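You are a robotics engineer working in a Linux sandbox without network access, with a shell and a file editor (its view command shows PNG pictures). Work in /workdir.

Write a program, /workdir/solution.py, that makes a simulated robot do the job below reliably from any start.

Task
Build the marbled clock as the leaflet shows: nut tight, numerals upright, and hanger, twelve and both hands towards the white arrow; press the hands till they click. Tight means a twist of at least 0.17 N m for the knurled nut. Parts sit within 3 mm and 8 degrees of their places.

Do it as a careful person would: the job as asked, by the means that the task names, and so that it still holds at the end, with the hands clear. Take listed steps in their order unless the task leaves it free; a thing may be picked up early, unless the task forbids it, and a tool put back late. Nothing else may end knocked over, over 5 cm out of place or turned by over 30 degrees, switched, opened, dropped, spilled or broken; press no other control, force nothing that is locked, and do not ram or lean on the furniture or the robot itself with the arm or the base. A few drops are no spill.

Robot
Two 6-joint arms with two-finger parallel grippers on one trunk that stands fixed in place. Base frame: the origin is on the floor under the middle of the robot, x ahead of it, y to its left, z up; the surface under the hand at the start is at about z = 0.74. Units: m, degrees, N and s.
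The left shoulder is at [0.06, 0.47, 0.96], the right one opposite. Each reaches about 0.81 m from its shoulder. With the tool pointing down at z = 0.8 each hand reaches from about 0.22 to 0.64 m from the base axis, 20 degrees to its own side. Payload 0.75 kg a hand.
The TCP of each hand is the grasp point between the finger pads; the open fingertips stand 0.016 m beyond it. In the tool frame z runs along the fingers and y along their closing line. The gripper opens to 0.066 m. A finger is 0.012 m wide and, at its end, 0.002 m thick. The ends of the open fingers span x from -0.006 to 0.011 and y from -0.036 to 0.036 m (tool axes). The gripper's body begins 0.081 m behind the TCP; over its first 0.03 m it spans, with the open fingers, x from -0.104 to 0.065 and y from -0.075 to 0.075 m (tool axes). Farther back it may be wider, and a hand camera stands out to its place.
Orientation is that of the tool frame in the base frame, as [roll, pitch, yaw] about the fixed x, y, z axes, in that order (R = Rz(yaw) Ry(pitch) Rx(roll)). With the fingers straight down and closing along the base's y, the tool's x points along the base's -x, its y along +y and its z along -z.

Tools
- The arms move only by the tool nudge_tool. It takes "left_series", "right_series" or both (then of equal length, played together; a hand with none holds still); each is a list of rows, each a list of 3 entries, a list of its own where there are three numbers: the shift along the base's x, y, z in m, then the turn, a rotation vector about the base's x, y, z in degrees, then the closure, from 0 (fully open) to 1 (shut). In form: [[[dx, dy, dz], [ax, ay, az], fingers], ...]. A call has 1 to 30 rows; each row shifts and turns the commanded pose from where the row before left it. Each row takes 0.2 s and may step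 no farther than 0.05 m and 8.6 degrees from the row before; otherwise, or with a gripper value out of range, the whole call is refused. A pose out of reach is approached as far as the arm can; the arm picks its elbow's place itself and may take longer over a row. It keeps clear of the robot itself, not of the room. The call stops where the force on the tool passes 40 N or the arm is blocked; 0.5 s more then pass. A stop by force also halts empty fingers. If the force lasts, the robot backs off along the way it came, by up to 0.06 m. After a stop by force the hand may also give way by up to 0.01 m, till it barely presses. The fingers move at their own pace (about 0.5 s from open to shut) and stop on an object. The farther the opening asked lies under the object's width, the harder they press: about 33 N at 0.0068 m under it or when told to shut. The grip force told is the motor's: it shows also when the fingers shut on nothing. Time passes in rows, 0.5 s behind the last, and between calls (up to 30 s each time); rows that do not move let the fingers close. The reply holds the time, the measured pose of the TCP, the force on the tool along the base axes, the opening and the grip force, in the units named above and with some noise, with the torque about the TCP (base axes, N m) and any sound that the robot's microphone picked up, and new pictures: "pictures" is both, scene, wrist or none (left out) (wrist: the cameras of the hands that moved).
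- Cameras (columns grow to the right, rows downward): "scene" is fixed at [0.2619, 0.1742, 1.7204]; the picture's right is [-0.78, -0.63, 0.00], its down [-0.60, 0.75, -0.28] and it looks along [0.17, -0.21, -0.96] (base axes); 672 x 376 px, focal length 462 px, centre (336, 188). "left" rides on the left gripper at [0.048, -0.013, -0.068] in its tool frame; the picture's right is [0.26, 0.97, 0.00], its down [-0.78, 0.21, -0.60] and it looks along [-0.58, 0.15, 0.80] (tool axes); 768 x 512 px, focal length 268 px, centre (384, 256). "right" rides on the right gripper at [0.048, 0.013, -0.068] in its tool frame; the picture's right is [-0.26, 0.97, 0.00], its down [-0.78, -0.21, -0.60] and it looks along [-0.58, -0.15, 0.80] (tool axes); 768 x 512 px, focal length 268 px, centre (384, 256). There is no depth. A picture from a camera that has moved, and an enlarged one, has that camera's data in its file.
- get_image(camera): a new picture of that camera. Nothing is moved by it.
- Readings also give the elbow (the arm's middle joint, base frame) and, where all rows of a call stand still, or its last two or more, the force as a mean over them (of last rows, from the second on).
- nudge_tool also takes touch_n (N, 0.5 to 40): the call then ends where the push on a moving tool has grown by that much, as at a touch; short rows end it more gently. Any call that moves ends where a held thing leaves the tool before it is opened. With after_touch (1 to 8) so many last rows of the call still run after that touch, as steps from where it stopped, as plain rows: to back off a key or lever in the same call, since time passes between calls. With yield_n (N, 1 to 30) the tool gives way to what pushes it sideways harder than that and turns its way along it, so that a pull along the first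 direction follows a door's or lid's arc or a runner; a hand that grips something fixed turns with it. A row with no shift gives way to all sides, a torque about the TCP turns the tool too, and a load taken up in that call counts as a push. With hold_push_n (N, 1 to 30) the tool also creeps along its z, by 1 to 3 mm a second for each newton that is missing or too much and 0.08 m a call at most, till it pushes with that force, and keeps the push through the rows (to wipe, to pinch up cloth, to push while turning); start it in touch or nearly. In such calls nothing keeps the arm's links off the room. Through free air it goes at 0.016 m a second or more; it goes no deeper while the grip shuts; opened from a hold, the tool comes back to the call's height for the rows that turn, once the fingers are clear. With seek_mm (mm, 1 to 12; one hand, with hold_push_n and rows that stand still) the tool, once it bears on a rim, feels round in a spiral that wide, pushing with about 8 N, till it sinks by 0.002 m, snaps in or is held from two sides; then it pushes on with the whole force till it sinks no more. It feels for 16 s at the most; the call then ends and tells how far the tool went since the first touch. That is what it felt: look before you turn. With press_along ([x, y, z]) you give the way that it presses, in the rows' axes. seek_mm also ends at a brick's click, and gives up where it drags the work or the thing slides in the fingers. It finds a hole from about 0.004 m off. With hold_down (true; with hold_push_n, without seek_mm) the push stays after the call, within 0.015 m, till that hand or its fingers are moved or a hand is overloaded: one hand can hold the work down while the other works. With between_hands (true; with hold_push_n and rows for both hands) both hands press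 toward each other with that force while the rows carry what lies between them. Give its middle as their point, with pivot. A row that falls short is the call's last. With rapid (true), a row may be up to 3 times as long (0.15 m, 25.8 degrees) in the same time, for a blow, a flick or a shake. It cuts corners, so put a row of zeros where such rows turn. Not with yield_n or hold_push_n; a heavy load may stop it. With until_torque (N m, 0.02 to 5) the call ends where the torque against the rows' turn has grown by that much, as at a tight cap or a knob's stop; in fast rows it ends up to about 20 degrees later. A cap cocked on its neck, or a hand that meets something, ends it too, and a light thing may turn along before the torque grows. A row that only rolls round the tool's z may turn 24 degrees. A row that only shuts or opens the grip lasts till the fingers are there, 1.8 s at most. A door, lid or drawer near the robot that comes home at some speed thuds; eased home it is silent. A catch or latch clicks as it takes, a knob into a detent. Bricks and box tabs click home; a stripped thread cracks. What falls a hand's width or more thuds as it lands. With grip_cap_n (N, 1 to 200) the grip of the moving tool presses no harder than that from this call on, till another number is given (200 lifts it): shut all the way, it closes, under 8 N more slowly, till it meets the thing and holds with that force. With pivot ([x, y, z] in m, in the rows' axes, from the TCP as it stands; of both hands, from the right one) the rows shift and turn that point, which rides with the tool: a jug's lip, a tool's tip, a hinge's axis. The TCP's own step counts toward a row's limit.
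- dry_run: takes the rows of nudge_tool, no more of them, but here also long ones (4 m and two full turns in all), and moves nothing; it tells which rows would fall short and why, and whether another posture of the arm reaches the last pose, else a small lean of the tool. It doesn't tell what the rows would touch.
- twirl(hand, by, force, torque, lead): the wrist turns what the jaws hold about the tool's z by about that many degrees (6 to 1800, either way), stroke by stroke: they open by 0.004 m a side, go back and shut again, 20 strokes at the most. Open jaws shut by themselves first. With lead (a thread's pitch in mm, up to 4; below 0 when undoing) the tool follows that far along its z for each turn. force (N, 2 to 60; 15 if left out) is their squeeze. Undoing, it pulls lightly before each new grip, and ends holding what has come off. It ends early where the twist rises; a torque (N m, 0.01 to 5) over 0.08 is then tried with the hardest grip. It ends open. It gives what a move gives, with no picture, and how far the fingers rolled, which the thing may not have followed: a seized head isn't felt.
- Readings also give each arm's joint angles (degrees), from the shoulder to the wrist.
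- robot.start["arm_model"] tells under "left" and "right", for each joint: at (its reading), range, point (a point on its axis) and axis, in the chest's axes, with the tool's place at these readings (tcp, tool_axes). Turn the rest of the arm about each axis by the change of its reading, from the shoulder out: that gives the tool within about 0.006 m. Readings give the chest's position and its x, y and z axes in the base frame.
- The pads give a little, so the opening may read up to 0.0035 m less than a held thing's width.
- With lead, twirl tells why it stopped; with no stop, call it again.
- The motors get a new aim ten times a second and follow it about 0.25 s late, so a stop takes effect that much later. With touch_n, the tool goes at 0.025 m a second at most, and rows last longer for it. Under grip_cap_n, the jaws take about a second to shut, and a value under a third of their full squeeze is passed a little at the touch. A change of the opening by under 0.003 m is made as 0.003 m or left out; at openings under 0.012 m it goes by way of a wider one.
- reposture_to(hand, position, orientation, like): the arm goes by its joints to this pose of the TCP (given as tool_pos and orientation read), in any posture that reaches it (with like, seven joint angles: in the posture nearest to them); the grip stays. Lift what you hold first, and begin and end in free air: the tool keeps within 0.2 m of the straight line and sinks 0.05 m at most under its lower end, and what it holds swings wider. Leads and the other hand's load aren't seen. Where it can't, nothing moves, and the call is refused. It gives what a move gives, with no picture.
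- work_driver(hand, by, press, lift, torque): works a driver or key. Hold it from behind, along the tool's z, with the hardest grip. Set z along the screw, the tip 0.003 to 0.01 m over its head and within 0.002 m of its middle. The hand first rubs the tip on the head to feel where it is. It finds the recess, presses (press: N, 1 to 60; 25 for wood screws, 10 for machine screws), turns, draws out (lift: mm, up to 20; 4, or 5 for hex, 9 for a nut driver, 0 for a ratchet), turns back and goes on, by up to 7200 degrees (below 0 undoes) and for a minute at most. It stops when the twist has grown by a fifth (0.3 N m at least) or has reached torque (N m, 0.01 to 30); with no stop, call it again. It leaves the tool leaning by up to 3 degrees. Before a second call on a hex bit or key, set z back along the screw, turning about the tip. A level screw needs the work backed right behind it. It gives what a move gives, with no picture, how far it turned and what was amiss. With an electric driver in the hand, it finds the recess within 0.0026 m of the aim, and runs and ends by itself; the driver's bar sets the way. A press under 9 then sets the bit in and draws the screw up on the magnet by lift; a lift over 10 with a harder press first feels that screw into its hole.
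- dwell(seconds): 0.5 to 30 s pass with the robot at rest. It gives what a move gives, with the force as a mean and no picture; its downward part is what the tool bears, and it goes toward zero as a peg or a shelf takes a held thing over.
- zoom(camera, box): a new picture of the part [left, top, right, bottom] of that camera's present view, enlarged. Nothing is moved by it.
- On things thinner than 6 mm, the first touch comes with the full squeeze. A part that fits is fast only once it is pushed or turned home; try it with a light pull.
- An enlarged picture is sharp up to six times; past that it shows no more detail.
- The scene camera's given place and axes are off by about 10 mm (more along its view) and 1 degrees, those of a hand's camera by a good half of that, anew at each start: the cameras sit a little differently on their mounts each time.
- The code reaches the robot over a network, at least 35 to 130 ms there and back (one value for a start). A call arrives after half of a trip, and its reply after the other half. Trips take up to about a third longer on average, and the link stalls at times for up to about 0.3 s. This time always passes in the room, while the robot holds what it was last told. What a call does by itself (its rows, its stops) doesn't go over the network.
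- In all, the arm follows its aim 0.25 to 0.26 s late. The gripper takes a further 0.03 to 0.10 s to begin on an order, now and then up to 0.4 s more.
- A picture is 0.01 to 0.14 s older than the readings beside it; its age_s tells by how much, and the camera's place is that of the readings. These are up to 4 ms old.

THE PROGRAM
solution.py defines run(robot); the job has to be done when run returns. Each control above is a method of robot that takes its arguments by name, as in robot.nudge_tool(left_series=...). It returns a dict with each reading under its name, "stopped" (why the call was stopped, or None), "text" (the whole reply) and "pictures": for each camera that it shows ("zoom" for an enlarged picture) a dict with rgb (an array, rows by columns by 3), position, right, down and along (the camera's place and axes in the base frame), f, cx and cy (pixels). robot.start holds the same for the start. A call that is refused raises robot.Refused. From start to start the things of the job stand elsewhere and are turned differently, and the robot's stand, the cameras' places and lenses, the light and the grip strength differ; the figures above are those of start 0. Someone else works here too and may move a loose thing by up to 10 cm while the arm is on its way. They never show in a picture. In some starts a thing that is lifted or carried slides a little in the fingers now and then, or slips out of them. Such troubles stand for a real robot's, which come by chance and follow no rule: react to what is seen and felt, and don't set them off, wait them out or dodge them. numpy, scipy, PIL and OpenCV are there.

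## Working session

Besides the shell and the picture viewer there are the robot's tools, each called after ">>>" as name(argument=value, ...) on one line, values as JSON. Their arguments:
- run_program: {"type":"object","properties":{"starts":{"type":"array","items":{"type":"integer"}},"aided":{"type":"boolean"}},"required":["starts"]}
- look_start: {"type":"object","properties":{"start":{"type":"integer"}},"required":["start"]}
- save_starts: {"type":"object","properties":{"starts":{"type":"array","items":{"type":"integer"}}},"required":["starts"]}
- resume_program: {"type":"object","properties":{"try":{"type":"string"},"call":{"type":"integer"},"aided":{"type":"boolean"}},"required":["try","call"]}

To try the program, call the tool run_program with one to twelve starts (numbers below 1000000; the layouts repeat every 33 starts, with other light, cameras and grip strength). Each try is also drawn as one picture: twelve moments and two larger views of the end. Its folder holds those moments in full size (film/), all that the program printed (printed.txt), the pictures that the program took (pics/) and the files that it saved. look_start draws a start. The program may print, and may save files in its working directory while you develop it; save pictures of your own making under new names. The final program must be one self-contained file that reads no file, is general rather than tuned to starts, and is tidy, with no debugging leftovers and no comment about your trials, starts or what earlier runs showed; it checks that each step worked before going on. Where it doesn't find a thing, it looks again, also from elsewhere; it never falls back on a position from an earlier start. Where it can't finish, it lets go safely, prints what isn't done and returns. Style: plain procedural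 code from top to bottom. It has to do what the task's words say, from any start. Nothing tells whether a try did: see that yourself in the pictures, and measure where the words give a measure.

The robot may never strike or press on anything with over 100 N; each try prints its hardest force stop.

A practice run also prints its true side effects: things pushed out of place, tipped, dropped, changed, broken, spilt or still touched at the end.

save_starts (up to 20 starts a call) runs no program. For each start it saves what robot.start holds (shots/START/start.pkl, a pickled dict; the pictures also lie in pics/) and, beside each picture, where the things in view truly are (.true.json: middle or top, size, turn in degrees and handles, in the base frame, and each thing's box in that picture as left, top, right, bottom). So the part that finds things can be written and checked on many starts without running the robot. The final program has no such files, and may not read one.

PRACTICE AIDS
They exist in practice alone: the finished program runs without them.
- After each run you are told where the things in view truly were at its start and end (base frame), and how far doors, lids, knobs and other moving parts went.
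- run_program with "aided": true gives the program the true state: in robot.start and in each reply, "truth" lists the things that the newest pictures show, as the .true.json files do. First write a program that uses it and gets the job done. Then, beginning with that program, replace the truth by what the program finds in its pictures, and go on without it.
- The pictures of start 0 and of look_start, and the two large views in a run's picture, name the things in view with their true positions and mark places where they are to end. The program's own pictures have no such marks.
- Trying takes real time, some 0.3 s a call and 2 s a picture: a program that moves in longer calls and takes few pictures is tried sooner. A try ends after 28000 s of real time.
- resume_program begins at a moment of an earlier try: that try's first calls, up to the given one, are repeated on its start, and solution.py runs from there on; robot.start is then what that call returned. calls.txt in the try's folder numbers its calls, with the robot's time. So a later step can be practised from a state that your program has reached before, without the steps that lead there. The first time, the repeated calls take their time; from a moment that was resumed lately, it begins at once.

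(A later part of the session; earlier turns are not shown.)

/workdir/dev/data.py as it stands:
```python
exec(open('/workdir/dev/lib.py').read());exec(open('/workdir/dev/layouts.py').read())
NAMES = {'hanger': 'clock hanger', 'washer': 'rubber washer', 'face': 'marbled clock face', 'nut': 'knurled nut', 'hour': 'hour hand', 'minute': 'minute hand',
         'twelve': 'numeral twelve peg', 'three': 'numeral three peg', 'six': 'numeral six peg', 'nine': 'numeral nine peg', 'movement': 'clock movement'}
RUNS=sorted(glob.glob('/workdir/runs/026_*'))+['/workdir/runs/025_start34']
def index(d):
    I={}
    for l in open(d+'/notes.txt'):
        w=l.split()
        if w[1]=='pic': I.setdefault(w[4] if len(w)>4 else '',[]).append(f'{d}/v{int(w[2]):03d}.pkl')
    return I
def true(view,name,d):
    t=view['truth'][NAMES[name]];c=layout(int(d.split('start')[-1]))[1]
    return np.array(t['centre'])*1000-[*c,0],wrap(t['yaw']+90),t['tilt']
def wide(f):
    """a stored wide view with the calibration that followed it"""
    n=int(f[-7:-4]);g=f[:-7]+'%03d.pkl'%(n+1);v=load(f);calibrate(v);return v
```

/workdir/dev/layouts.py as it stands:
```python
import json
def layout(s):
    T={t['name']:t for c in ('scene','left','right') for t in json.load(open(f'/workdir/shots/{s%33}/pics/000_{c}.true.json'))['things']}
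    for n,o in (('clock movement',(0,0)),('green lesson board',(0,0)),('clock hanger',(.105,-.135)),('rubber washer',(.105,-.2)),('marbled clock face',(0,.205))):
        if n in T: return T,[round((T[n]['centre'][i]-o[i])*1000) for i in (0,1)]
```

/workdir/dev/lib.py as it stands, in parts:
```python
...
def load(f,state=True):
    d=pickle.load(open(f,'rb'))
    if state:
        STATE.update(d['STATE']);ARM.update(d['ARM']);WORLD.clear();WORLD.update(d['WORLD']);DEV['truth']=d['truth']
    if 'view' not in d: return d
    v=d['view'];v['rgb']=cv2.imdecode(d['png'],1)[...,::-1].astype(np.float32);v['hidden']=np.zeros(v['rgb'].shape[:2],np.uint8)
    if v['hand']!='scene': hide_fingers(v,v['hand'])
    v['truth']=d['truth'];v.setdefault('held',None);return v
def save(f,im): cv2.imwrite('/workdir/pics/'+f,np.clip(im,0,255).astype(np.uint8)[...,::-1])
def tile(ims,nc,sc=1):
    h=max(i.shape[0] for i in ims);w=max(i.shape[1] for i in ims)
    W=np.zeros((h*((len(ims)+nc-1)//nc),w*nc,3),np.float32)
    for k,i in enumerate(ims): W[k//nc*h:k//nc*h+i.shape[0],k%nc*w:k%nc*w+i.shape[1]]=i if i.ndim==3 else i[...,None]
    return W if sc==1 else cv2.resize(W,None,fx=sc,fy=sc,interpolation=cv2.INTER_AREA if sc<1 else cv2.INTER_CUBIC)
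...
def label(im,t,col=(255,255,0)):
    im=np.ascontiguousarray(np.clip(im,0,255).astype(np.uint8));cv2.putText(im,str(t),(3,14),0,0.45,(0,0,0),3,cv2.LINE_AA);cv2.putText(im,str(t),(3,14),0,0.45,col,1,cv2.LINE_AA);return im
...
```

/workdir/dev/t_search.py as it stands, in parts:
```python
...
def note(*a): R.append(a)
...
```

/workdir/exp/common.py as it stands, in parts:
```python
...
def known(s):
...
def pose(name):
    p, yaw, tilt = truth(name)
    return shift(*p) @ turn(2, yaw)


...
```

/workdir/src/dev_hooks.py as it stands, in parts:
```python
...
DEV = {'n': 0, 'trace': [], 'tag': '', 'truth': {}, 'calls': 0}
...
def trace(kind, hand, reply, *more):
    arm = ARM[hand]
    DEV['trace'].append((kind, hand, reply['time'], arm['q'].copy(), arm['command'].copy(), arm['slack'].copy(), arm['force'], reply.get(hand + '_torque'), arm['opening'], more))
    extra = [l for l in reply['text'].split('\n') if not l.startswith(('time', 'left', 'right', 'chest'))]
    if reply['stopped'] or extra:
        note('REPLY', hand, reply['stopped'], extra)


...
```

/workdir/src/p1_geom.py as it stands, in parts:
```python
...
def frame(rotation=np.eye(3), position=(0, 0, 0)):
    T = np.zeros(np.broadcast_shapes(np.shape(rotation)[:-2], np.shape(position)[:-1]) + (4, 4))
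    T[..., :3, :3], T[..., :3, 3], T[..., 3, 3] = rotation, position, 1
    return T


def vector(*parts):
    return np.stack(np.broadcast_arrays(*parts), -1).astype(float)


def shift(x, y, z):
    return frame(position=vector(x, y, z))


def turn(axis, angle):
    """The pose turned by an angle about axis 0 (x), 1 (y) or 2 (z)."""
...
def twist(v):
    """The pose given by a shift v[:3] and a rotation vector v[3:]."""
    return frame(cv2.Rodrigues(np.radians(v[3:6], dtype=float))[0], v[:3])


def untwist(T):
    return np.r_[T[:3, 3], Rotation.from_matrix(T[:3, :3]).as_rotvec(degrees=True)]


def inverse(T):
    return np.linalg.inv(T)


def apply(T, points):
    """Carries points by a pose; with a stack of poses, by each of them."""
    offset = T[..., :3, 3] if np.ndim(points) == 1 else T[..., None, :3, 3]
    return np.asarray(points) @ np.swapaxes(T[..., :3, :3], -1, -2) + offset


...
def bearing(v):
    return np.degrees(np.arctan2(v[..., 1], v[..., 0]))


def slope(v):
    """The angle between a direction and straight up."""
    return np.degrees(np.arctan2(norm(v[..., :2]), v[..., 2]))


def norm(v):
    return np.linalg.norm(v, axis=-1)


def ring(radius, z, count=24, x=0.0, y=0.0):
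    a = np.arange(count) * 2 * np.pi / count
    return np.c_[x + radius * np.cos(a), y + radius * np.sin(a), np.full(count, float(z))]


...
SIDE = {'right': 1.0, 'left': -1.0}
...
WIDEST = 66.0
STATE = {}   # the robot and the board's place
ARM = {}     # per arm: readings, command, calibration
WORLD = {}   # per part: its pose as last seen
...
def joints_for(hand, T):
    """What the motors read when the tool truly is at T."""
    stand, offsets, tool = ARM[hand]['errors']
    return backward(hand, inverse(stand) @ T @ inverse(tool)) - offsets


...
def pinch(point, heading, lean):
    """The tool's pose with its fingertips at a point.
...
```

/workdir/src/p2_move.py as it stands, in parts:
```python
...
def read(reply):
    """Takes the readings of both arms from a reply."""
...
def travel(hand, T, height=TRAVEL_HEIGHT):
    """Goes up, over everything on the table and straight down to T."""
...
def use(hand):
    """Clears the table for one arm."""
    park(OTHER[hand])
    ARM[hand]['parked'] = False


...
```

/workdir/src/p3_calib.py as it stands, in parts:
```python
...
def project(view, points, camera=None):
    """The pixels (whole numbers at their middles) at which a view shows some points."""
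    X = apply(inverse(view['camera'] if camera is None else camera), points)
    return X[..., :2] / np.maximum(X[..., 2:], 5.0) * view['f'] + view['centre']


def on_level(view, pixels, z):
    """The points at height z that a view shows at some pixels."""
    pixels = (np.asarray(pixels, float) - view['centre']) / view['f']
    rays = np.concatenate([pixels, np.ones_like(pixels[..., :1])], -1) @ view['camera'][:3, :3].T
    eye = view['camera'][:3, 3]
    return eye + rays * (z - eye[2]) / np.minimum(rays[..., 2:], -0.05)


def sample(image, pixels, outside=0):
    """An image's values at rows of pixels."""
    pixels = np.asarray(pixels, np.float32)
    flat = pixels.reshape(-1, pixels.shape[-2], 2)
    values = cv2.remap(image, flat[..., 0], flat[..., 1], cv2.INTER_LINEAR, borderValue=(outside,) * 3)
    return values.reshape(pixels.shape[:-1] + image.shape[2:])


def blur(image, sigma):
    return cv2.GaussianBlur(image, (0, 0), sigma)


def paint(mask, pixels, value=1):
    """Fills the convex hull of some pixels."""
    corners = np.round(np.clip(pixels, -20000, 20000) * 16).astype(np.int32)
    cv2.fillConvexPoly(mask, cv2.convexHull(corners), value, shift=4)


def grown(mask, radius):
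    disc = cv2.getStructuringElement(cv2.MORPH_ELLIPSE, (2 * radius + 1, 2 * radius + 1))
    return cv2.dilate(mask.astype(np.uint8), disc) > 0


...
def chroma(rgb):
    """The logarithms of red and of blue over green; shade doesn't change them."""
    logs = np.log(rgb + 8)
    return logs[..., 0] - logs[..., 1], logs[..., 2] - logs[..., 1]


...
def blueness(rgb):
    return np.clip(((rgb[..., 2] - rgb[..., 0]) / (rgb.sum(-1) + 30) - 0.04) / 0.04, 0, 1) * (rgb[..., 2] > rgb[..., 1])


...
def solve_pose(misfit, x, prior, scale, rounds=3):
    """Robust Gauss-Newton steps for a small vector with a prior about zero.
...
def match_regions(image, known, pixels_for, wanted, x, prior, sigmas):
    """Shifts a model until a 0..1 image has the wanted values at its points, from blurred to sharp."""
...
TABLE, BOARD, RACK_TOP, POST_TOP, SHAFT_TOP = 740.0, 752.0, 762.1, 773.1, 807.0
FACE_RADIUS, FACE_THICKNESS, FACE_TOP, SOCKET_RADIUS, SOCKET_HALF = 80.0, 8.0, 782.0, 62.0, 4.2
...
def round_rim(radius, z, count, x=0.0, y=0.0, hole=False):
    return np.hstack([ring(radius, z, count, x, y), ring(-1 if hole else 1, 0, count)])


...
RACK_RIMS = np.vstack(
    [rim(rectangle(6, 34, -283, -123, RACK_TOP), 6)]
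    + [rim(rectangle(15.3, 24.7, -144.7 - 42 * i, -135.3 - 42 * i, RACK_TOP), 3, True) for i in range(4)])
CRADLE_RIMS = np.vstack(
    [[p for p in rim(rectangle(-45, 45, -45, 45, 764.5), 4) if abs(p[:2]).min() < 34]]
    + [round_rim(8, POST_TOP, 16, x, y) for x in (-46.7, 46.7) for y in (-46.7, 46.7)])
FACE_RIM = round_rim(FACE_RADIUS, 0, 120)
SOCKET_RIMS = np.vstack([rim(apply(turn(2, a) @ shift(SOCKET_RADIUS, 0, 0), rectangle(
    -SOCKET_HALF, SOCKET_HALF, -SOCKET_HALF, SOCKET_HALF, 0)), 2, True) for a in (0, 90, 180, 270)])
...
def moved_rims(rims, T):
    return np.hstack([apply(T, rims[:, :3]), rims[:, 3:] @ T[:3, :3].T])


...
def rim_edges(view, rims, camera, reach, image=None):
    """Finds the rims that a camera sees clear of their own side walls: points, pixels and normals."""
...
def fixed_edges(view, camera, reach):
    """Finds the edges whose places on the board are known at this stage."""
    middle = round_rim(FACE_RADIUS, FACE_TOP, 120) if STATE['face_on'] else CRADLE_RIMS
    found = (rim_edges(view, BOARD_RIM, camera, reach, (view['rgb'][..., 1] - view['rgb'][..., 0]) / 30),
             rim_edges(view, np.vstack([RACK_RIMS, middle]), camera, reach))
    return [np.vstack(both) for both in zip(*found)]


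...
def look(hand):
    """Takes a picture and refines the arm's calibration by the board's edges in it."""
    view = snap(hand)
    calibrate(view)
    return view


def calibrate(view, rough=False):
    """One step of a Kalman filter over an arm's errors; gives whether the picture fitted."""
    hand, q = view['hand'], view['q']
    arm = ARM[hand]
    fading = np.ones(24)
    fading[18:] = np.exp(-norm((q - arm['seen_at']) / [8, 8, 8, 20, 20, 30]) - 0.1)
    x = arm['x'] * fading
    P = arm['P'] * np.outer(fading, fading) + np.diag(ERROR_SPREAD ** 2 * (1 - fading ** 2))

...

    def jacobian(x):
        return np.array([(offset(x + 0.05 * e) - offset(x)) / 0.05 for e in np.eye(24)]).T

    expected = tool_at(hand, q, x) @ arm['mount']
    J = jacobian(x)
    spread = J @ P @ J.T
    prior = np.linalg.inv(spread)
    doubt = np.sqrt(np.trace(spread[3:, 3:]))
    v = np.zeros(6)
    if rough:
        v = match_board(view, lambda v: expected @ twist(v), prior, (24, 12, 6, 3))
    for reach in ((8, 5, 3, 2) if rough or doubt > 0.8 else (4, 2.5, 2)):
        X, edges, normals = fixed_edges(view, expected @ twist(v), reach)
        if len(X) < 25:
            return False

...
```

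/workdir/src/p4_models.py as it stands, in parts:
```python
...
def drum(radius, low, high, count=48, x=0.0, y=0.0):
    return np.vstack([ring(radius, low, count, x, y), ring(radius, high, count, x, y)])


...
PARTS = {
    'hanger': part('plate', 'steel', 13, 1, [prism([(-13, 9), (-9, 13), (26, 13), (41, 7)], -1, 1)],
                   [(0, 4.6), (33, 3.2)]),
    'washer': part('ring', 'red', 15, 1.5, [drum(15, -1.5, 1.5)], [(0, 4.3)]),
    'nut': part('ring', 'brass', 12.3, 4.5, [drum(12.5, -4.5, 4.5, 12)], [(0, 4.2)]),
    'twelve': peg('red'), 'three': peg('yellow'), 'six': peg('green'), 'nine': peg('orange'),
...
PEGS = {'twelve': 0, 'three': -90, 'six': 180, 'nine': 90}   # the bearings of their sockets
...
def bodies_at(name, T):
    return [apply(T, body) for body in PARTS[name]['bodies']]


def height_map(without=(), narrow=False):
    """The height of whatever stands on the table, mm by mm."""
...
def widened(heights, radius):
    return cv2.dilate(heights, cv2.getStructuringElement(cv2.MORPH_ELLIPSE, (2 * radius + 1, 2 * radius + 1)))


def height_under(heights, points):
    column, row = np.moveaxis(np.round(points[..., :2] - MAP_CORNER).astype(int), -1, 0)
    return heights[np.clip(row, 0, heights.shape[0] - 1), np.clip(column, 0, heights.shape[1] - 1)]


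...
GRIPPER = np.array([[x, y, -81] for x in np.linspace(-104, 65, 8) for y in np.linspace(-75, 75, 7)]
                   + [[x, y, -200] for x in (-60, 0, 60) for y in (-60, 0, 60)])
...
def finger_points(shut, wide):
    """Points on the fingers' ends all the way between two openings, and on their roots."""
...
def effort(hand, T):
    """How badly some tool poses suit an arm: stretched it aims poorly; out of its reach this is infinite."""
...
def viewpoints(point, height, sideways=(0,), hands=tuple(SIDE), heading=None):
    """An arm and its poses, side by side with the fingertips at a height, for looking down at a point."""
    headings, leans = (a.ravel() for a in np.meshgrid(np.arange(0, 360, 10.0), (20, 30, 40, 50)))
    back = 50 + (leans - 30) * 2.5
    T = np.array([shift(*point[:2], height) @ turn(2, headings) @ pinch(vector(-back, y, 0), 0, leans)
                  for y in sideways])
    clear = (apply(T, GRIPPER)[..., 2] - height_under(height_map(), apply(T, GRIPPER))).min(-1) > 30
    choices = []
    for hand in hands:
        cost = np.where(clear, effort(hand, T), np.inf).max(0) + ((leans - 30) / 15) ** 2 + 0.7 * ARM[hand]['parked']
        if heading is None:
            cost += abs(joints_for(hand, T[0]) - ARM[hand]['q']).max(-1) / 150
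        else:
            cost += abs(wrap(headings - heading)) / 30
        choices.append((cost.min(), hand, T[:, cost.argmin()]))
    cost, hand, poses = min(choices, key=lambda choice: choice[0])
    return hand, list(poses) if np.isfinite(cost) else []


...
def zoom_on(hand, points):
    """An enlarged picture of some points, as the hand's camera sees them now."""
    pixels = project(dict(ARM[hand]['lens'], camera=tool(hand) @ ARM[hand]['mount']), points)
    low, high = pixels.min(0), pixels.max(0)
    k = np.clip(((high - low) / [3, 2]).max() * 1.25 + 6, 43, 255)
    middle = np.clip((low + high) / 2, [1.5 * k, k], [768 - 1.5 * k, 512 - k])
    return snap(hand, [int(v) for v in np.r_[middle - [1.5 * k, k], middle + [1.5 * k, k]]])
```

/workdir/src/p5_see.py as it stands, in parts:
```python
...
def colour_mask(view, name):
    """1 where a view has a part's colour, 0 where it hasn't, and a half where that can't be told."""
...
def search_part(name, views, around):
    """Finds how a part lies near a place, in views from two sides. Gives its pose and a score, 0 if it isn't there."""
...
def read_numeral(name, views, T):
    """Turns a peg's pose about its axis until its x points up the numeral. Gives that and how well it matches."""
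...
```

```bash
cd /workdir && cat > src/p6_face.py <<'E'


# ---------------------------------------------------------------- seeing the face

FACE_DETAIL = np.vstack([SOCKET_RIMS, round_rim(SOCKET_HALF, 0, 16, hole=True)])


def marbled(view):
    """Where a view is blue, with the white veins filled in."""
    size = int(3 * view['f'] / (view['camera'][2, 3] - FACE_TOP)) + 1
    return ~grown(~grown(blueness(blur(view['rgb'], 0.8)) > 0.5, size), size)


def fit_face(view, guess, spread, any_turn=False):
    """Finds the pose of the face's upper side near a guess; None if it isn't there."""
    prior = np.diag(1 / np.asarray(spread, float) ** 2)
    scale = view['f'] / (view['camera'][2, 3] - guess[2, 3])
    steps = np.arange(-110, 111, 4.0)
    X = vector(steps[:, None], steps, 0)
    disc = (norm(X) < FACE_RADIUS).astype(np.float32)
    v = match_regions(marbled(view), view['hidden'] == 0, lambda v: project(view, apply(guess @ twist(v), X)),
                      lambda sigma, v: blur(disc, sigma / scale / 4), np.zeros(6), prior, (12, 6, 3))
    light = np.clip((view['rgb'][..., 2] - 40) / 60, 0, 1)
    for reach in (8, 5, 3, 2):
        if reach == 5:
            turns = turn(2, np.arange(-45, 45, 0.5) if any_turn else np.arange(-8, 8.1, 0.5))
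            pixels = project(view, apply(guess @ twist(v) @ turns, ring(SOCKET_RADIUS, 0, 4)))
            shade = blur(np.maximum(light, view['hidden']), 2 * scale)
            best = turns[sample(shade, pixels, 1).sum(1).argmin()]
            guess, v = guess @ best, untwist(inverse(best) @ twist(v) @ best)
        T = guess @ twist(v)
        found = [rim_edges(view, moved_rims(rims, T), view['camera'], reach, image)
                 for rims, image in ((FACE_RIM, None), (FACE_DETAIL, 1 - light if False else light))[:1 + (reach < 8)]]
        points, edges, normals = (np.vstack(both) for both in zip(*found))
        points = apply(inverse(T), points)

        def misfit(v):
            return ((project(view, apply(guess @ twist(v), points)) - edges) * normals).sum(1)

        v, _ = solve_pose(misfit, v, prior, reach / 5)
    good, inner = abs(misfit(v)) < 0.8, norm(points) < 75
    note('face', untwist(guess @ twist(v)), (good & ~inner).sum(), (~inner).sum(), (good & inner).sum(), inner.sum())  #DEV
    return guess @ twist(v) if (good & ~inner).sum() > 20 and (good & inner).sum() > 5 else None
E
sed -i 's/1 - light if False else light/light/' src/p6_face.py
cat > src/p7_find.py <<'E'


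# ---------------------------------------------------------------- finding the parts on the table

TINTS = {'yellow': -88, 'orange': -73, 'brass': -84}
TWINS = {'three': 'nine', 'nine': 'three'}
SURVEYS = (([(x, y) for y in (-160, 130) for x in (-110, 110)[::1 if y < 0 else -1]], 940, 0),
           ([(x, y) for x in (-130, 20, 170) for y in (-250, -90, 70, 230)], 880, 60),
           ([(x, y) for x in (150, 0, -150) for y in (200, 0, -200)], 900, -70))


def tint_doubt(name, colours):
    """How far the hue of some pixels is from that of a part which has others of like colour."""
    if PARTS[name]['colour'] not in TINTS:
        return 0.0
    return abs(bearing(np.median(vector(*chroma(colours)), axis=0)) - TINTS[PARTS[name]['colour']]) / 15


def spots_in(view, name):
    """Places where a view of the table has a patch of a part's colour, each with a doubt that it is that part."""
    part = PARTS[name]
    if name == 'face':
        mask = marbled(view)
    else:
        taken = np.zeros(view['hidden'].shape, np.uint8)
        for body in [drum(5, 769, SHAFT_TOP)] + [body for other, T in WORLD.items() if other != 'face'
                                                  for body in bodies_at(other, T)]:
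            paint(taken, project(view, body))
        mask = (colour_mask(view, name) > 0.7) & ~grown(taken, 4)
    depth = cv2.distanceTransform(mask.astype(np.uint8), cv2.DIST_L2, 3)
    labels, count = ndimage.label(~grown(~grown(mask, 2), 2) if part['kind'] == 'pointer' else depth > 1.2)
    spots = []
    for k, box in enumerate(ndimage.find_objects(labels)):
        rows, columns = np.nonzero(labels[box] == k + 1)
        rows, columns = rows + box[0].start, columns + box[1].start
        if depth[rows, columns].max() < 3:
            continue
        x, y, _ = on_level(view, [columns.mean(), rows.mean()], BOARD)
        on_face = STATE['face_on'] and np.hypot(x, y) < FACE_RADIUS + 10
        level = 786 if name == 'face' or on_face else 757 if abs(x) < 165 and abs(y) < 305 else 747
        points = on_level(view, np.c_[columns, rows], level)
        middle = points[depth[rows, columns].argmax()] if part['kind'] == 'pointer' else points.mean(0)
        size = sorted(cv2.minAreaRect(np.float32(points[:, :2]))[1], reverse=True)
        doubt = abs(np.log((np.array(size) + 1) / (np.ptp(np.vstack(part['bodies']), axis=0)[:2] + 1))) @ [3, 1.5]
        doubt += tint_doubt(name, view['rgb'][rows, columns]) + (abs(middle[:2]).max() < 45 or on_face)
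        doubt += max(-185 - middle[0], middle[0] - 235, abs(middle[1]) - 305, 0) / 10
        spots.append((doubt, middle))
    return spots


def views_of(point, height, sideways=(0,), heading=None, radius=None):
    """Goes and looks at a point of the table; with a radius, the views are enlarged to so much about it."""
    hand, poses = viewpoints(point, height, sideways, heading=heading)
    views = []
    for T in poses:
        use(hand)
        ARM[hand]['asked'] = WIDEST
        travel(hand, T)
        view = look(hand)
        views.append(view if radius is None else zoom_on(hand, point + ring(radius, 0)))
    return views


def inspect_face(around):
    """Looks at the face from near by and enters its pose."""
    for heading in (None, 90, -90):
        for view in views_of(around, 900, heading=heading):
            spots = [middle for doubt, middle in spots_in(view, 'face') if doubt < 2 and norm(middle - around) < 70]
            guess = shift(*(spots[0] if spots else around))
            for spread in ([15, 15, 15, 8, 8, 3], [3, 3, 3, 3, 3, 2]):
                guess = None if guess is None else fit_face(view, guess, spread, any_turn=True)
            if guess is not None:
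                WORLD['face'] = guess @ turn(2, -90 * round(bearing(guess[:3, 0]) / 90))
                return


def inspect(name, around):
    """Looks closely at a place from two sides and enters the part there, or a missing one of like colour."""
    WORLD.pop(name, None)
    if name == 'face':
        return inspect_face(around)
    DEV['tag'] = 'inspect_' + name  #DEV
    views = views_of(around, 850, (-50, 50), radius={'plate': 45, 'pointer': 55}.get(PARTS[name]['kind'], 28))
    if len(views) < 2:
        return
    alike = [other for other in PARTS if PARTS[other]['colour'] in TINTS and other not in WORLD]
    fits = []
    for other in alike if name in alike else [name]:
        T, score = search_part(other, views, around)
        colours = sample(views[0]['rgb'], project(views[0], apply(T, PARTS[other]['skin']))[None])[0]
        fits.append((score > 0, score - 0.1 * tint_doubt(other, colours), other, T))
    there, score, name, T = max(fits, key=lambda fit: fit[:2])
    if not there or any(norm(T[:3, 3] - known[:3, 3]) < 4 for other, known in WORLD.items() if other != 'face'):
        return
    if name in PEGS:
        T, match = read_numeral(name, views, T)
        if name in TWINS and read_numeral(TWINS[name], views, T)[1] > max(match + 0.04, 0.85):
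            if TWINS[name] in WORLD:
                WORLD[name] = WORLD[TWINS[name]]
            name, T = TWINS[name], read_numeral(TWINS[name], views, T)[0]
    WORLD[name] = T


def find(names, near=None):
    """Looks for parts about a place, then all over the table, then again from other sides."""
    for places, height, heading in (() if near is None else (([near], 920, None),)) + SURVEYS:
        DEV['tag'] = 'survey'  #DEV
        views = [view for place in places
                 for view in views_of(place, height, (0,) if len(places) > 1 else (-45, 45), heading)]
        for name in names:
            tried = []
            while name not in WORLD and len(tried) < 4:
                spots = [spot for view in views for spot in spots_in(view, name)
                         if spot[0] < (2.5 if len(places) == 1 else 4) and all(norm(spot[1] - p) > 20 for p in tried)]
                if not spots:
                    break
                tried.append(min(spots, key=lambda spot: spot[0])[1])
                note('try', name, tried[-1], min(spot[0] for spot in spots))  #DEV
                inspect(name, tried[-1])
        if all(name in WORLD for name in names):
            return True
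    return False
E
python3 - <<'E'
s=open('/workdir/src/p4_models.py').read()
s=s.replace("back = 50 + (leans - 30) * 2.5","back = (height - 690) * (0.31 + (leans - 30) / 64)")
open('/workdir/src/p4_models.py','w').write(s)
s=open('/workdir/src/p3_calib.py').read()
s=s.replace('''    middle = round_rim(FACE_RADIUS, FACE_TOP, 120) if STATE['face_on'] else CRADLE_RIMS
''','''    fixtures = RACK_RIMS if STATE['face_on'] else np.vstack([RACK_RIMS, CRADLE_RIMS])
''').replace("rim_edges(view, np.vstack([RACK_RIMS, middle]), camera, reach))","rim_edges(view, fixtures, camera, reach))")
s=s.replace('''def calibrate(view, rough=False):''','''def board_may_have_slid(distance):
    """Widens both arms' doubt of where the board lies."""
    for arm in ARM.values():
        arm['P'][:6, :6] += np.diag([distance, distance, 0, 0, 0, distance / 8]) ** 2


def calibrate(view, rough=False):''')
s=s.replace("doubt = np.sqrt(np.trace(spread[3:, 3:]))","doubt = np.sqrt(np.trace(spread[3:, 3:]) + np.trace(spread[:3, :3]) / 9)")
open('/workdir/src/p3_calib.py','w').write(s)
E
cat > dev/t_survey.py <<'E'
exec(open('/workdir/dev/data.py').read())
names=['face','hanger','washer','twelve','six','three','nine','nut','minute','hour']
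F=pickle.load(open('/tmp/fits.pkl','rb'))
for d in RUNS[:-1]:
    I=index(d);V=[wide(f) for f in I['survey']];last=load(I['zoom_minute'][1],False);WORLD.clear()
    line=[]
    for n in names:
        S=sorted([s+(i,) for i,v in enumerate(V) for s in spots_in(v,n)],key=lambda s:s[0])
        p=true(last,n,d)[0] if n=='face' else apply(F[d,n],PARTS[n]['core'])
        U=[]
        for s in S:
            if all(norm((s[1]-u[1])[:2])>20 for u in U) and s[0]<4: U.append(s)
        r=[i for i,s in enumerate(U) if norm((s[1]-p)[:2])<(18 if n!='face' else 40)]
        line.append('%s:%s/%d(%.1f,%d)'%(n[:3],r[0] if r else '-',len(U),U[r[0]][0] if r else 0,norm((U[r[0]][1]-p)[:2]) if r else 0))
        if n!='face': WORLD[n]=F[d,n]
    print(d[-2:],*line)
E
python3 dev/t_survey.py
```

```text
35 fac:0/6(0.3,24) han:0/17(0.0,4) was:0/2(0.4,5) twe:0/1(0.4,4) six:0/2(0.5,3) thr:0/3(0.4,2) nin:0/4(0.3,2) nut:0/1(0.3,1) min:0/12(0.1,6) hou:0/5(0.5,0)
38 fac:0/7(0.2,19) han:0/12(0.0,4) was:0/2(0.2,6) twe:0/1(0.2,2) six:0/2(0.3,1) thr:1/4(1.2,3) nin:0/5(0.2,0) nut:0/2(0.5,0) min:0/10(0.3,0) hou:0/6(0.4,1)
39 fac:0/6(0.3,24) han:0/9(0.0,4) was:0/2(0.3,7) twe:0/1(0.1,3) six:0/2(0.5,4) thr:0/3(0.2,1) nin:0/4(0.8,2) nut:0/1(0.1,0) min:0/11(0.3,3) hou:0/6(0.5,2)
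40 fac:0/6(0.1,6) han:0/14(0.0,5) was:0/2(0.1,7) twe:0/1(0.2,2) six:0/1(0.2,2) thr:0/4(0.4,3) nin:0/5(0.8,0) nut:0/4(0.5,0) min:0/12(0.4,5) hou:0/7(0.5,1)
42 fac:0/7(0.2,21) han:0/15(0.0,4) was:0/2(0.2,6) twe:0/1(0.2,2) six:0/2(0.2,1) thr:0/3(0.7,0) nin:0/3(0.6,3) nut:0/2(1.8,6) min:0/17(0.2,2) hou:0/7(0.4,2)
44 fac:0/7(0.2,4) han:0/15(0.0,5) was:0/2(0.3,5) twe:0/1(0.7,1) six:0/1(0.2,2) thr:0/3(0.9,1) nin:0/4(0.8,2) nut:0/1(0.7,1) min:0/11(0.2,3) hou:0/6(0.5,2)
46 fac:0/6(0.2,4) han:0/10(0.0,5) was:0/2(0.3,7) twe:0/1(0.9,4) six:0/2(0.5,4) thr:0/3(0.4,2) nin:0/4(0.4,1) nut:0/1(0.6,0) min:0/7(0.2,3) hou:0/7(0.4,2)
49 fac:0/8(0.2,18) han:0/14(0.0,1) was:0/2(0.3,5) twe:0/1(1.2,1) six:0/2(0.3,2) thr:0/6(0.5,3) nin:0/5(0.9,1) nut:0/2(0.5,0) min:0/13(0.1,0) hou:0/7(0.3,1)
53 fac:0/5(0.2,4) han:0/11(0.0,4) was:0/2(0.3,7) twe:0/1(0.6,0) six:0/1(2.4,3) thr:0/3(0.4,1) nin:0/4(0.8,1) nut:0/1(0.4,1) min:0/11(0.2,2) hou:0/7(0.3,3)
55 fac:0/5(0.2,20) han:0/12(0.0,4) was:0/2(0.2,7) twe:0/1(0.3,3) six:0/1(0.2,2) thr:0/4(0.2,1) nin:0/4(0.9,3) nut:0/1(0.8,0) min:0/14(0.3,2) hou:0/5(0.2,0)
60 fac:0/6(0.2,3) han:0/13(0.0,4) was:0/2(0.2,7) twe:0/1(0.5,6) six:0/2(0.2,1) thr:0/5(0.5,3) nin:0/4(0.5,0) nut:0/2(0.6,1) min:1/16(0.3,2) hou:0/7(0.3,0)
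64 fac:0/7(0.3,25) han:0/13(0.1,4) was:0/2(0.3,5) twe:0/1(0.2,2) six:0/2(0.6,4) thr:0/3(0.2,0) nin:0/3(0.2,1) nut:0/1(1.2,4) min:1/14(0.3,2) hou:0/6(0.3,1)
```

```bash
cd /workdir && wc -l src/*.py | tail -12 && cat > dev/t_neg.py <<'E'
exec(open('/workdir/dev/data.py').read())
R=[]
def note(*a): R.append(a)
pairs=[('minute','hanger'),('hanger','minute'),('twelve','washer'),('washer','twelve'),('nut','three'),('nut','nine'),('three','nut'),('nine','nut'),('hour','hanger'),('hour','minute'),('minute','hour'),('six','nut'),('hanger','hour')]
for a,b in pairs:
    out=[]
    for d in RUNS[:-1][::2]:
        I=index(d);V=[load(f) for f in I['zoom_'+b]];p=true(V[1],b,d)[0]
        T,sc=search_part(a,V,p);r=R[-1];out.append('%.2f/%.2f%s'%(r[6],r[8],'!' if sc else ''))
    print(a,'on',b,*out)
E
python3 dev/t_neg.py
```

```text
   59 src/dev_hooks.py
  179 src/p1_geom.py
  196 src/p2_move.py
  420 src/p3_calib.py
  161 src/p4_models.py
  233 src/p5_see.py
   43 src/p6_face.py
  122 src/p7_find.py
 1413 total
minute on hanger 0.15/0.15 0.06/0.05 0.11/0.08 0.11/0.09 0.08/0.08 0.09/0.09
hanger on minute 0.05/0.07 0.10/0.06 0.11/0.06 0.10/0.03 0.11/0.04 0.09/0.04
twelve on washer 0.32/0.20 0.28/0.35 0.27/0.20 0.38/0.26 0.34/0.23 0.31/0.30
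washer on twelve 0.36/0.25 0.34/0.25 0.34/0.27 0.33/0.21 0.43/0.21 0.35/0.29
nut on three 0.54/0.26 0.60/0.32 0.45/0.33 0.49/0.22 0.48/0.26 0.60/0.28
nut on nine 0.47/0.23 0.52/0.29 0.54/0.35 0.61/0.37 0.49/0.31 0.46/0.28
three on nut 0.45/0.35 0.44/0.34 0.37/0.35 0.46/0.33 0.48/0.34 0.46/0.35
nine on nut 0.47/0.36 0.48/0.34 0.37/0.35 0.47/0.34 0.48/0.34 0.44/0.35
hour on hanger 0.20/0.12 0.13/0.09 0.22/0.15 0.10/0.08 0.19/0.17 0.14/0.14
hour on minute 0.07/0.15 0.14/0.26 0.14/0.13 0.25/0.18 0.11/0.12 0.04/0.07
minute on hour 0.14/0.19 0.11/0.03 0.10/0.13 0.12/0.10 0.34/0.36 0.21/0.17
six on nut 0.00/0.06 0.00/0.00 0.00/0.00 0.00/0.00 0.00/0.00 0.00/0.01
hanger on hour 0.04/0.07 0.12/0.06 0.05/0.06 0.07/0.08 0.22/0.17 0.04/0.07
```

```bash
cd /workdir && cat > src/p8_plan.py <<'E'


# ---------------------------------------------------------------- planning how to take and put a part

REGRASP = 6.0   # the cost of setting a part down and taking it anew
SEAT_HEIGHT = {'hanger': 770.0, 'washer': 772.5, 'face': FACE_TOP, 'nut': 792.0, 'hour': 798.0, 'minute': 808.5}


def widths(name):
    """How wide a part is where the fingers take it, and how far they open for that."""
    return (13.8, 19.2) if name == 'face' else (2 * PARTS[name]['radius'], 2 * PARTS[name]['radius'] + 11)


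def grasps(name):
    """The ways of taking a part, as poses of the tool in the part's frame, and their costs."""
    part = PARTS[name]
    if name == 'face':   # by the web between a socket and the rim, with a corner of one fingertip in the socket
        socket, side, lean = (a.ravel() for a in np.meshgrid(np.arange(0, 360, 90), (90, -90), (-35, 25, 35, 45)))
        return (turn(2, socket) @ shift(73.1, 0, -3.5) @ pinch((0, 0, 0), side, lean) @ shift(5 * np.sign(lean), 0, 0),
                2.0 * (abs(lean) != 35))
    heading, lean = (a.ravel() for a in np.meshgrid(np.arange(0, 360, 10.0), np.arange(-175, 180, 10.0)))
    askew, rise = abs(np.sin(np.radians(heading))), 5 * np.sin(np.radians(lean))
    lowest, cost = np.full(len(lean), min(1.2 - part['half'], -2.5)), np.zeros(len(lean))
    if part['kind'] == 'plate':
        cost[askew > 0.1] = np.inf
    if part['kind'] == 'pointer':   # along the blade, the fingers must stay over it
        lowest[askew > 0.55] = 3.7 - part['half']
        cost = np.where((askew > 0.2) & (abs(lean) > 60), np.inf, askew + 4.0 * (askew > 0.55))
    point = vector(rise + 0.5 * part['core'][0] * np.cos(np.radians(heading)), 0,
                   (lowest + abs(rise)) * np.where(abs(lean) < 90, 1, -1))
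    possible = np.isfinite(cost)
    return (turn(2, heading) @ pinch(point, 0, lean))[possible], cost[possible]


def seats(name):
    """The poses in which a part may be let go on the clock."""
    face = WORLD['face'] if STATE['face_on'] else shift(0, 0, FACE_TOP)
    if name in PEGS:
        return (face @ shift(*apply(turn(2, PEGS[name]), [SOCKET_RADIUS, 0, 4.5])))[None]
    seat = shift(*face[:2, 3], SEAT_HEIGHT[name])
    if PARTS[name]['kind'] == 'ring':
        return (seat @ turn(2, np.arange(0, 360, 10.0))[:, None] @ turn(0, [0, 180])).reshape(-1, 4, 4)
    return seat[None]


def room_for(name):
    """The heights of all but one part, widened by three margins."""
    heights = height_map([name])
    return [widened(heights, radius) for radius in (3, 7, 14)]


def pair_costs(name, poses, G, room, give=0.0):
    """For both arms, every pose of a part and every grasp: how awkward that is; infinite if it can't be done."""
    up = poses[:, 2, :3]
    i, j = np.nonzero((up @ G[:, :3, 2].T < -0.3) & (abs(up @ G[:, :3, 1].T) < 0.17 + give / 20))
    T = poses[i] @ G[j]
    ends, roots = finger_points(*widths(name))

    def gap(points, heights):
        X = apply(T, points)
        return (X[..., 2] - height_under(heights, X)).min(-1) + give

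    least = -2.2 if PARTS[name]['half'] < 2 else 0.2   # thin parts are taken with the fingertips on the ground
    body = gap(GRIPPER, room[2])
    clear = (gap(ends, room[0]) > least) & (gap(roots, room[1]) > 3) & (body > 5)
    i, j, T, body = i[clear], j[clear], T[clear], body[clear]
    lean = 90 - slope(T[:, :3, 0])
    cost = ((lean - 20) / 30) ** 2 + (T[:, 2, 1] / 0.12) ** 2 + 2.0 * (gap(ends, room[1]) < least) + (body < 12)
    costs = np.full((2, len(poses), len(G)), np.inf)
    for k, hand in enumerate(SIDE):
        costs[k, i, j] = cost + effort(hand, T) if len(T) else 0
    return costs


def stages(name, room):
    """Poses for setting a part down on the board, away from the clock; and from which of them it topples upright."""
    kind, tilt = PARTS[name]['kind'], slope(WORLD[name][:3, 2])
    spots = vector(np.arange(-120, 121, 30)[:, None], np.arange(-255, 256, 30), BOARD).reshape(-1, 3)
    spots = spots[(norm(spots[:, :2]) > 125) & (height_under(widened(room[2], 14), spots) <= BOARD)]
    spots = spots[::len(spots) // 12 + 1][:12 * (name != 'face')]
    turns = [np.eye(4)] + [frame(WORLD[name][:3, :3])] * int(tilt > 15)
    if kind == 'ring':
        turns.append(turn(0, 180))
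    if kind == 'peg' and tilt > 100:
        turns += list(turn(1, 90) @ turn(2, np.arange(0, 360, 20.0)))
    if kind == 'pointer' and tilt > 110:
        turns.append(turn(1, 70))
    turns = np.array(turns)
    topples = abs(turns - turn(1, 70)).max((1, 2)) < 1e-6
    points = np.vstack([body[::len(body) // 12 + 1] for body in PARTS[name]['bodies']] + [PARTS[name]['skin']])
    turns = shift(0, 0, 6 * topples - apply(turns, np.vstack(PARTS[name]['bodies']))[..., 2].min(-1)) @ turns
    poses = shift(*spots.T)[:, None, None] @ turn(2, np.arange(0, 360, 45.0))[:, None] @ turns
    X = apply(poses, points)
    free = ((height_under(room[2], X) <= BOARD) & (norm(X[..., :2]) > 95) & (abs(X[..., :2]) < [155, 295]).all(-1)).all(-1)
    return poses[free], np.broadcast_to(topples, free.shape)[free]


def plan(name, aside, doubt):
    """Chooses the arm and the grasp that begin the cheapest way of a part to its seat, or else aside.

    Also gives the poses for setting it down on the way, and what the rest of the way costs from each.
    """
    G, preference = grasps(name)
    room = room_for(name)
    S, topples = stages(name, room)
    direct = pair_costs(name, seats(name), G, room).min(1)
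    table = pair_costs(name, S, G, room)
    rest = direct
    for _ in range(3):
        onward = REGRASP + (table + (rest + preference)[:, None]).min((0, 2), initial=60)
        onward[topples] = onward.min(initial=60) + 4
        staged = (table + onward[:, None]).min(1, initial=np.inf)
        rest = np.minimum(direct, staged)
    rest = (staged if aside else rest) + preference + [[0.7 * ARM[hand]['parked']] for hand in SIDE]
    rest += doubt * STATE['random'].random(rest.shape)
    for give in (0.0, 3.0):
        total = pair_costs(name, WORLD[name][None], G, room, give)[:, 0] + rest
        k, j = np.unravel_index(total.argmin(), total.shape)
        if np.isfinite(total[k, j]):
            note('plan', name, list(SIDE)[k], 'total', total[k, j], 'direct', direct[k, j], 'staged', staged[k, j], len(S), 'lean', 90 - slope((WORLD[name] @ G[j])[:3, 0]))  #DEV
            return list(SIDE)[k], G[j], S, onward
    return None, None, S, onward


def best_target(hand, name, poses, onward=0.0):
    """Of some poses for the held part, the one that suits its grip best, and the cost."""
    costs = pair_costs(name, poses, inverse(ARM[hand]['grip'])[None], room_for(name), 3.0)
    costs = costs[list(SIDE).index(hand), :, 0] + onward
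    return (poses[costs.argmin()], costs.min()) if len(poses) else (None, np.inf)
E
cat > dev/t_plan.py <<'E'
exec(open('/workdir/dev/data.py').read())
names=['hanger','washer','face','nut','twelve','three','six','nine','hour','minute']
F=pickle.load(open('/tmp/fits.pkl','rb'));R=[]
def note(*a): R.append(a)
for d in RUNS[:-1]:
    I=index(d);load(I['zoom_minute'][1]);WORLD.clear();STATE['random']=np.random.default_rng(0)
    for n in names: WORLD[n]=F[d,n] if n!='face' else shift(0,205,790)@turn(2,25)
    line=[];t=time.time()
    for n in names:
        near=n!='face' and norm(WORLD[n][:2,3])<110
        h,G,S,on=plan(n,False,0);r=R[-1]
        line.append('%s%s:%s'%(n[:3],'*'*int(near),'NONE' if h is None else '%s%.0f%s'%(h[0],r[4],'s' if r[8]<r[6] else ''))+('(%d)'%slope(WORLD[n][:3,2]) if slope(WORLD[n][:3,2])>15 else ''))
        WORLD[n]=seats(n)[0]
        if n=='nut': WORLD[n]=shift(0,0,786.5)
        if n=='face':
            STATE['face_on']=True
    print(d[-2:],*line,'%.0fs'%(time.time()-t))
E
python3 dev/t_plan.py
```

```text
35 han:r8s was:r1 fac:l1 nut:r1 twe*:NONE thr*:NONE six:r0 nin:l1 hou:r4 min:NONE(179) 8s
38 han:r6s was:r1 fac:l1 nut:r1 twe:l1 thr:NONE(179) six:l1 nin:r11s(41) hou*:NONE min*:NONE 9s
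39 han:r8s was:r1 fac:l0 nut:r1 twe*:NONE thr:l0 six:l14s nin:l0 hou:NONE(89) min*:r12s 8s
40 han:r1 was:r0 fac:l1 nut:l5 twe:r1 thr*:NONE six*:NONE nin*:l1 hou:l3 min:NONE(89) 9s
42 han:r7s was:r1 fac:l0 nut:NONE(49) twe:l6 thr:NONE(179) six:r2 nin:r7s hou:l3 min*:NONE 9s
44 han:r1 was:r0 fac:l1 nut:l5 twe:l1 thr:r12s(90) six:r0 nin*:NONE hou:r2 min:r0 8s
46 han:r2 was:r0 fac:l1 nut*:l1 twe:r27s(179) thr*:l2 six:r2 nin*:NONE hou*:NONE min:l2 11s
49 han:r7s was:r1 fac:l0 nut*:l0 twe*:l1 thr:l0 six:l0 nin:r14s(41) hou:l2 min*:l3 10s
53 han:r0 was:r0 fac:l1 nut:r0 twe:r0 thr:r0 six:r12s(90) nin:r0 hou:NONE(179) min:r0 9s
55 han:r3 was:r1 fac:l0 nut:r1 twe:l0 thr:l0 six*:l0 nin:r2 hou:NONE(90) min:l0 8s
60 han:NONE was:r7s fac:l1 nut:r7s twe*:NONE thr*:NONE six:r1 nin:r6s hou:l3 min*:NONE 8s
64 han:r0 was:r0 fac:l1 nut:NONE(90) twe:r6s thr:r0 six:r7s nin:l1 hou:l6 min*:NONE 9s
```

```bash
cd /workdir && cat > dev/t_why.py <<'E'
exec(open('/workdir/dev/data.py').read())
names=['hanger','washer','face','nut','twelve','three','six','nine','hour','minute']
F=pickle.load(open('/tmp/fits.pkl','rb'))
def why(n,P):
    G,pref=grasps(n);room=room_for(n);T=P@G;ok=(T[:,2,2]<-.3)&(abs(T[:,2,1])<.17);T=T[ok]
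    ends,roots=finger_points(*widths(n))
    def gap(p,h): X=apply(T,p);return (X[...,2]-height_under(h,X)).min(-1)
    least=-2.2 if PARTS[n]['half']<2 else .2
    a,b,c=gap(ends,room[0])>least,gap(roots,room[1])>3,gap(GRIPPER,room[2])>5
    e=np.isfinite(effort('right',T))|np.isfinite(effort('left',T));L=(90-slope(T[:,:3,0])).round()
    return 'n %d ends %d roots %d body %d reach %d all %d'%(ok.sum(),a.sum(),b.sum(),c.sum(),e.sum(),(a&b&c&e).sum()),sorted(set(L[a&b&c&e].astype(int).tolist()))[:12]
for s,n in [(35,'minute'),(53,'hour'),(38,'three'),(42,'three'),(39,'hour'),(40,'minute'),(55,'hour'),(42,'nut'),(64,'nut'),(60,'hanger')]:
    d='/workdir/runs/026_start%d'%s;I=index(d);load(I['zoom_minute'][1]);WORLD.clear()
    for m in names: WORLD[m]=F[d,m] if m!='face' else shift(0,205,790)@turn(2,25)
    T=WORLD[n];print(s,n,layout(s)[1],T[:3,3].round(),'axis',T[:3,2].round(1),'x',T[:3,0].round(1),*why(n,T))
    S,top=stages(n,room_for(n))
    if top.any():
        c=pair_costs(n,S[top],grasps(n)[0],room_for(n));G=grasps(n)[0];j=np.isfinite(c.min((0,1)))
        print('   topple',top.sum(),[(round(slope(-G[k,:3,2])),round(90-slope((T@G[k])[:3,0]))) for k in np.nonzero(j)[0] if slope(-G[k,:3,2])>100][:10])
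E
python3 dev/t_why.py
```

```text
35 minute [450, 50] [ 183. -193.  745.] axis [ 0.  0. -1.] x [-0.1 -1.  -0. ] n 84 ends 0 roots 0 body 0 reach 3 all 0 []
   topple 95 [(135, 45), (135, 45), (135, 45), (125, 55), (125, 55), (125, 55), (115, 65), (115, 65), (115, 65), (105, 75)]
53 hour [450, -50] [ 184. -108.  744.] axis [ 0.  0. -1.] x [0.3 0.9 0. ] n 84 ends 3 roots 0 body 0 reach 13 all 0 []
   topple 96 [(135, 45), (135, 45), (135, 45), (125, 55), (125, 55), (125, 55), (115, 65), (115, 65), (115, 65), (105, 75)]
38 three [450, 50] [ 222. -261.  744.] axis [-0.  0. -1.] x [ 1.  0. -0.] n 504 ends 228 roots 18 body 4 reach 50 all 0 []
42 three [450, 50] [199.  20. 746.] axis [ 0.  0. -1.] x [1. 0. 0.] n 504 ends 204 roots 94 body 20 reach 0 all 0 []
39 hour [450, 50] [167.  57. 749.] axis [ 1. -0.  0.] x [ 0.   1.  -0.1] n 16 ends 0 roots 0 body 0 reach 0 all 0 []
40 minute [450, 0] [ 177. -190.  748.] axis [ 1. -0.  0.] x [-0.  -1.  -0.1] n 16 ends 1 roots 0 body 0 reach 0 all 0 []
55 hour [400, 50] [171.  15. 749.] axis [ 0.9 -0.3 -0. ] x [ 0.3  0.9 -0.1] n 16 ends 0 roots 0 body 0 reach 0 all 0 []
42 nut [450, 50] [166. -82. 752.] axis [ 0.8 -0.   0.6] x [ 0.6  0.1 -0.8] n 84 ends 30 roots 43 body 17 reach 0 all 0 []
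64 nut [400, 0] [ 172. -122.  752.] axis [-1.   0.1 -0. ] x [ 0.   0.1 -1. ] n 56 ends 10 roots 19 body 8 reach 22 all 0 []
60 hanger [500, 100] [  91. -135.  761.] axis [-0.  0.  1.] x [ 1. -0.  0.] n 28 ends 28 roots 28 body 12 reach 0 all 0 []
```

```bash
cd /workdir && python3 - <<'E'
exec(open('/workdir/dev/data.py').read())
d='/workdir/runs/026_start42';I=index(d);load(I['zoom_minute'][1])
print(inverse(STATE['board_from_base'])[:3,3],ARM['left']['x'][:12],ARM['right']['x'][:12])
for h,l in ((-35,45),(-10,45),(-60,45),(-10,55),(-60,55),(145,-45),(145,-55),(120,-55)):
    T=pinch((199,20,746),h,l);print(h,l,joints_for('left',T),effort('left',T))
import json
for s in range(33):
    T,c=layout(s);o=[]
    for n,m in NAMES.items():
        if m in T and n not in('hanger','washer','face','movement'):
            p=np.array(T[m]['centre'])*1000
            if T[m]['tilt']>5 or p[0]-c[0]>150 or p[0]-c[0]<-150 or abs(p[1]-c[1])>295:
                o.append('%s(%d,%d)t%d r%d'%(n,p[0]-c[0],p[1]-c[1],T[m]['tilt'],min(np.hypot(p[0]-60,p[1]-470),np.hypot(p[0]-60,p[1]+470))))
    L=[t for k,t in T.items() if 'leaflet' in k or 'instruction' in k or 'sheet' in k]
    if o: print(s,c,*o,[(round(t['centre'][0]*1000-c[0]),round(t['centre'][1]*1000-c[1]),round(t['centre'][2]*1000),t['yaw'],t['tilt']) for t in L])
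print(L, list(T))
E
```

```text
[440.  40.   0.] [-23.48 -19.9    0.41   0.41   0.2   -0.     0.4   -0.15  -0.21  -4.52  -1.68  -2.14] [ -8.04 -16.23   0.82  -0.02   0.05   0.02   1.63   0.3   -0.66  -2.11  -1.22  -0.18]
-35 45 [ 32.12  63.9   54.24   8.21  18.69 177.8 ] inf
-10 45 [  38.66   68.61   44.27  -35.77   34.77 -119.95] inf
-60 45 [ 25.66  69.37  42.8   46.32  36.99 121.64] inf
-10 55 [ 39.89  67.08  53.77 -67.66  28.19 -88.09] inf
-60 55 [24.35 67.83 52.29 75.83 30.82 92.26] inf
145 -45 [31.84 64.53 51.83  9.38 20.25 -3.47] inf
145 -55 [ 31.78  62.75  61.96  89.67   3.46 -83.78] inf
120 -55 [ 24.34  68.27  50.07  73.43  31.69 -84.83] inf
0 [450, -50] three(156,-30)t0 r670 []
1 [450, 200] nut(172,-123)t90 r685 nine(-153,-219)t0 r509 []
2 [450, 50] minute(180,-214)t180 r646 []
4 [400, 100] hour(175,-141)t0 r670 three(173,-292)t0 r583 nine(154,-33)t0 r637 [(317, -34, 873, -88.0, 0)]
5 [450, 50] three(221,-260)t180 r664 nine(47,-147)t42 r574 []
6 [450, 50] hour(167,69)t90 r658 []
7 [450, 0] minute(176,-210)t90 r622 []
8 [400, 150] minute(160,-151)t0 r685 []
9 [450, 50] nut(166,-82)t50 r707 three(199,19)t180 r712 []
10 [400, 0] six(157,-283)t0 r531 []
11 [400, 0] three(60,-278)t90 r443 []
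12 [450, 0] twelve(157,-205)t0 r607 []
13 [400, 50] twelve(208,-271)t180 r601 []
14 [450, 50] nut(176,-150)t0 r676 []
16 [400, 100] nine(169,-186)t42 r637 [(296, -38, 873, -88.0, 0)]
17 [450, 50] nut(156,-54)t0 r717 six(174,-107)t0 r699 []
18 [450, 50] three(-151,16)t0 r469 []
20 [450, -50] hour(188,-97)t180 r662 twelve(-159,-81)t0 r410 six(-189,-137)t90 r347 []
22 [400, 50] hour(175,26)t90 r648 []
24 [500, 0] six(156,-80)t0 r712 []
25 [450, 50] three(-159,8)t0 r472 nine(174,-303)t42 r604 []
26 [400, 100] nine(194,-153)t180 r677 []
28 [450, 50] nut(159,-194)t0 r638 six(-156,-223)t0 r378 []
29 [400, 0] twelve(192,-266)t180 r569 three(209,-63)t180 r683 []
31 [400, 0] nut(172,-122)t90 r619 twelve(152,-187)t0 r567 six(151,-41)t0 r652 []
[] ['clock hanger', 'rubber washer', 'marbled clock face', 'numeral twelve peg', 'numeral three peg', 'numeral six peg', 'numeral nine peg', 'knurled nut', 'hour hand', 'minute hand', 'clock movement', 'green lesson board', 'thin pin', 'folded paint shirt', 'thick pin']
```

```bash
cd /workdir && python3 - <<'E'
import pickle,json,glob,numpy as np
d=pickle.load(open('shots/0/start.pkl','rb'))
m=d['arm_model']['left']
print(m.keys() if isinstance(m,dict) else len(m))
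for j in (m['joints'] if 'joints' in m else []): print(j['at'],j['range'])
exec(open('dev/layouts.py').read())
seen=set()
for s in range(33):
    T,c=layout(s)
    for k,t in T.items():
        if t['centre'][2]>.85 and t['centre'][0]*1000-c[0]>200 and abs(t['centre'][1]*1000-c[1])<200: print(s,k[:12],round(t['centre'][0]*1000-c[0]),round(t['centre'][1]*1000-c[1]),t['centre'][2],t.get('size'),t['yaw'],end=' | ')
E
python3 - <<'E'
exec(open('/workdir/dev/data.py').read())
ims=[]
for s,n in ((38,'three'),(42,'three'),(53,'hour'),(39,'hour')):
    d='/workdir/runs/026_start%d'%s;I=index(d);v=wide(I['wide_'+n][0]);ims.append(v['rgb'][:330,100:700])
save('a.png',tile(ims,2,0.9))
E
```

```text
dict_keys(['at', 'range', 'point', 'axis', 'slides', 'tcp', 'tool_axes'])
4 leaflet 317 -34 0.873 [0.42, 0.193, 0.265] -88.0 | 16 leaflet 296 -38 0.873 [0.42, 0.193, 0.265] -88.0 | 
```

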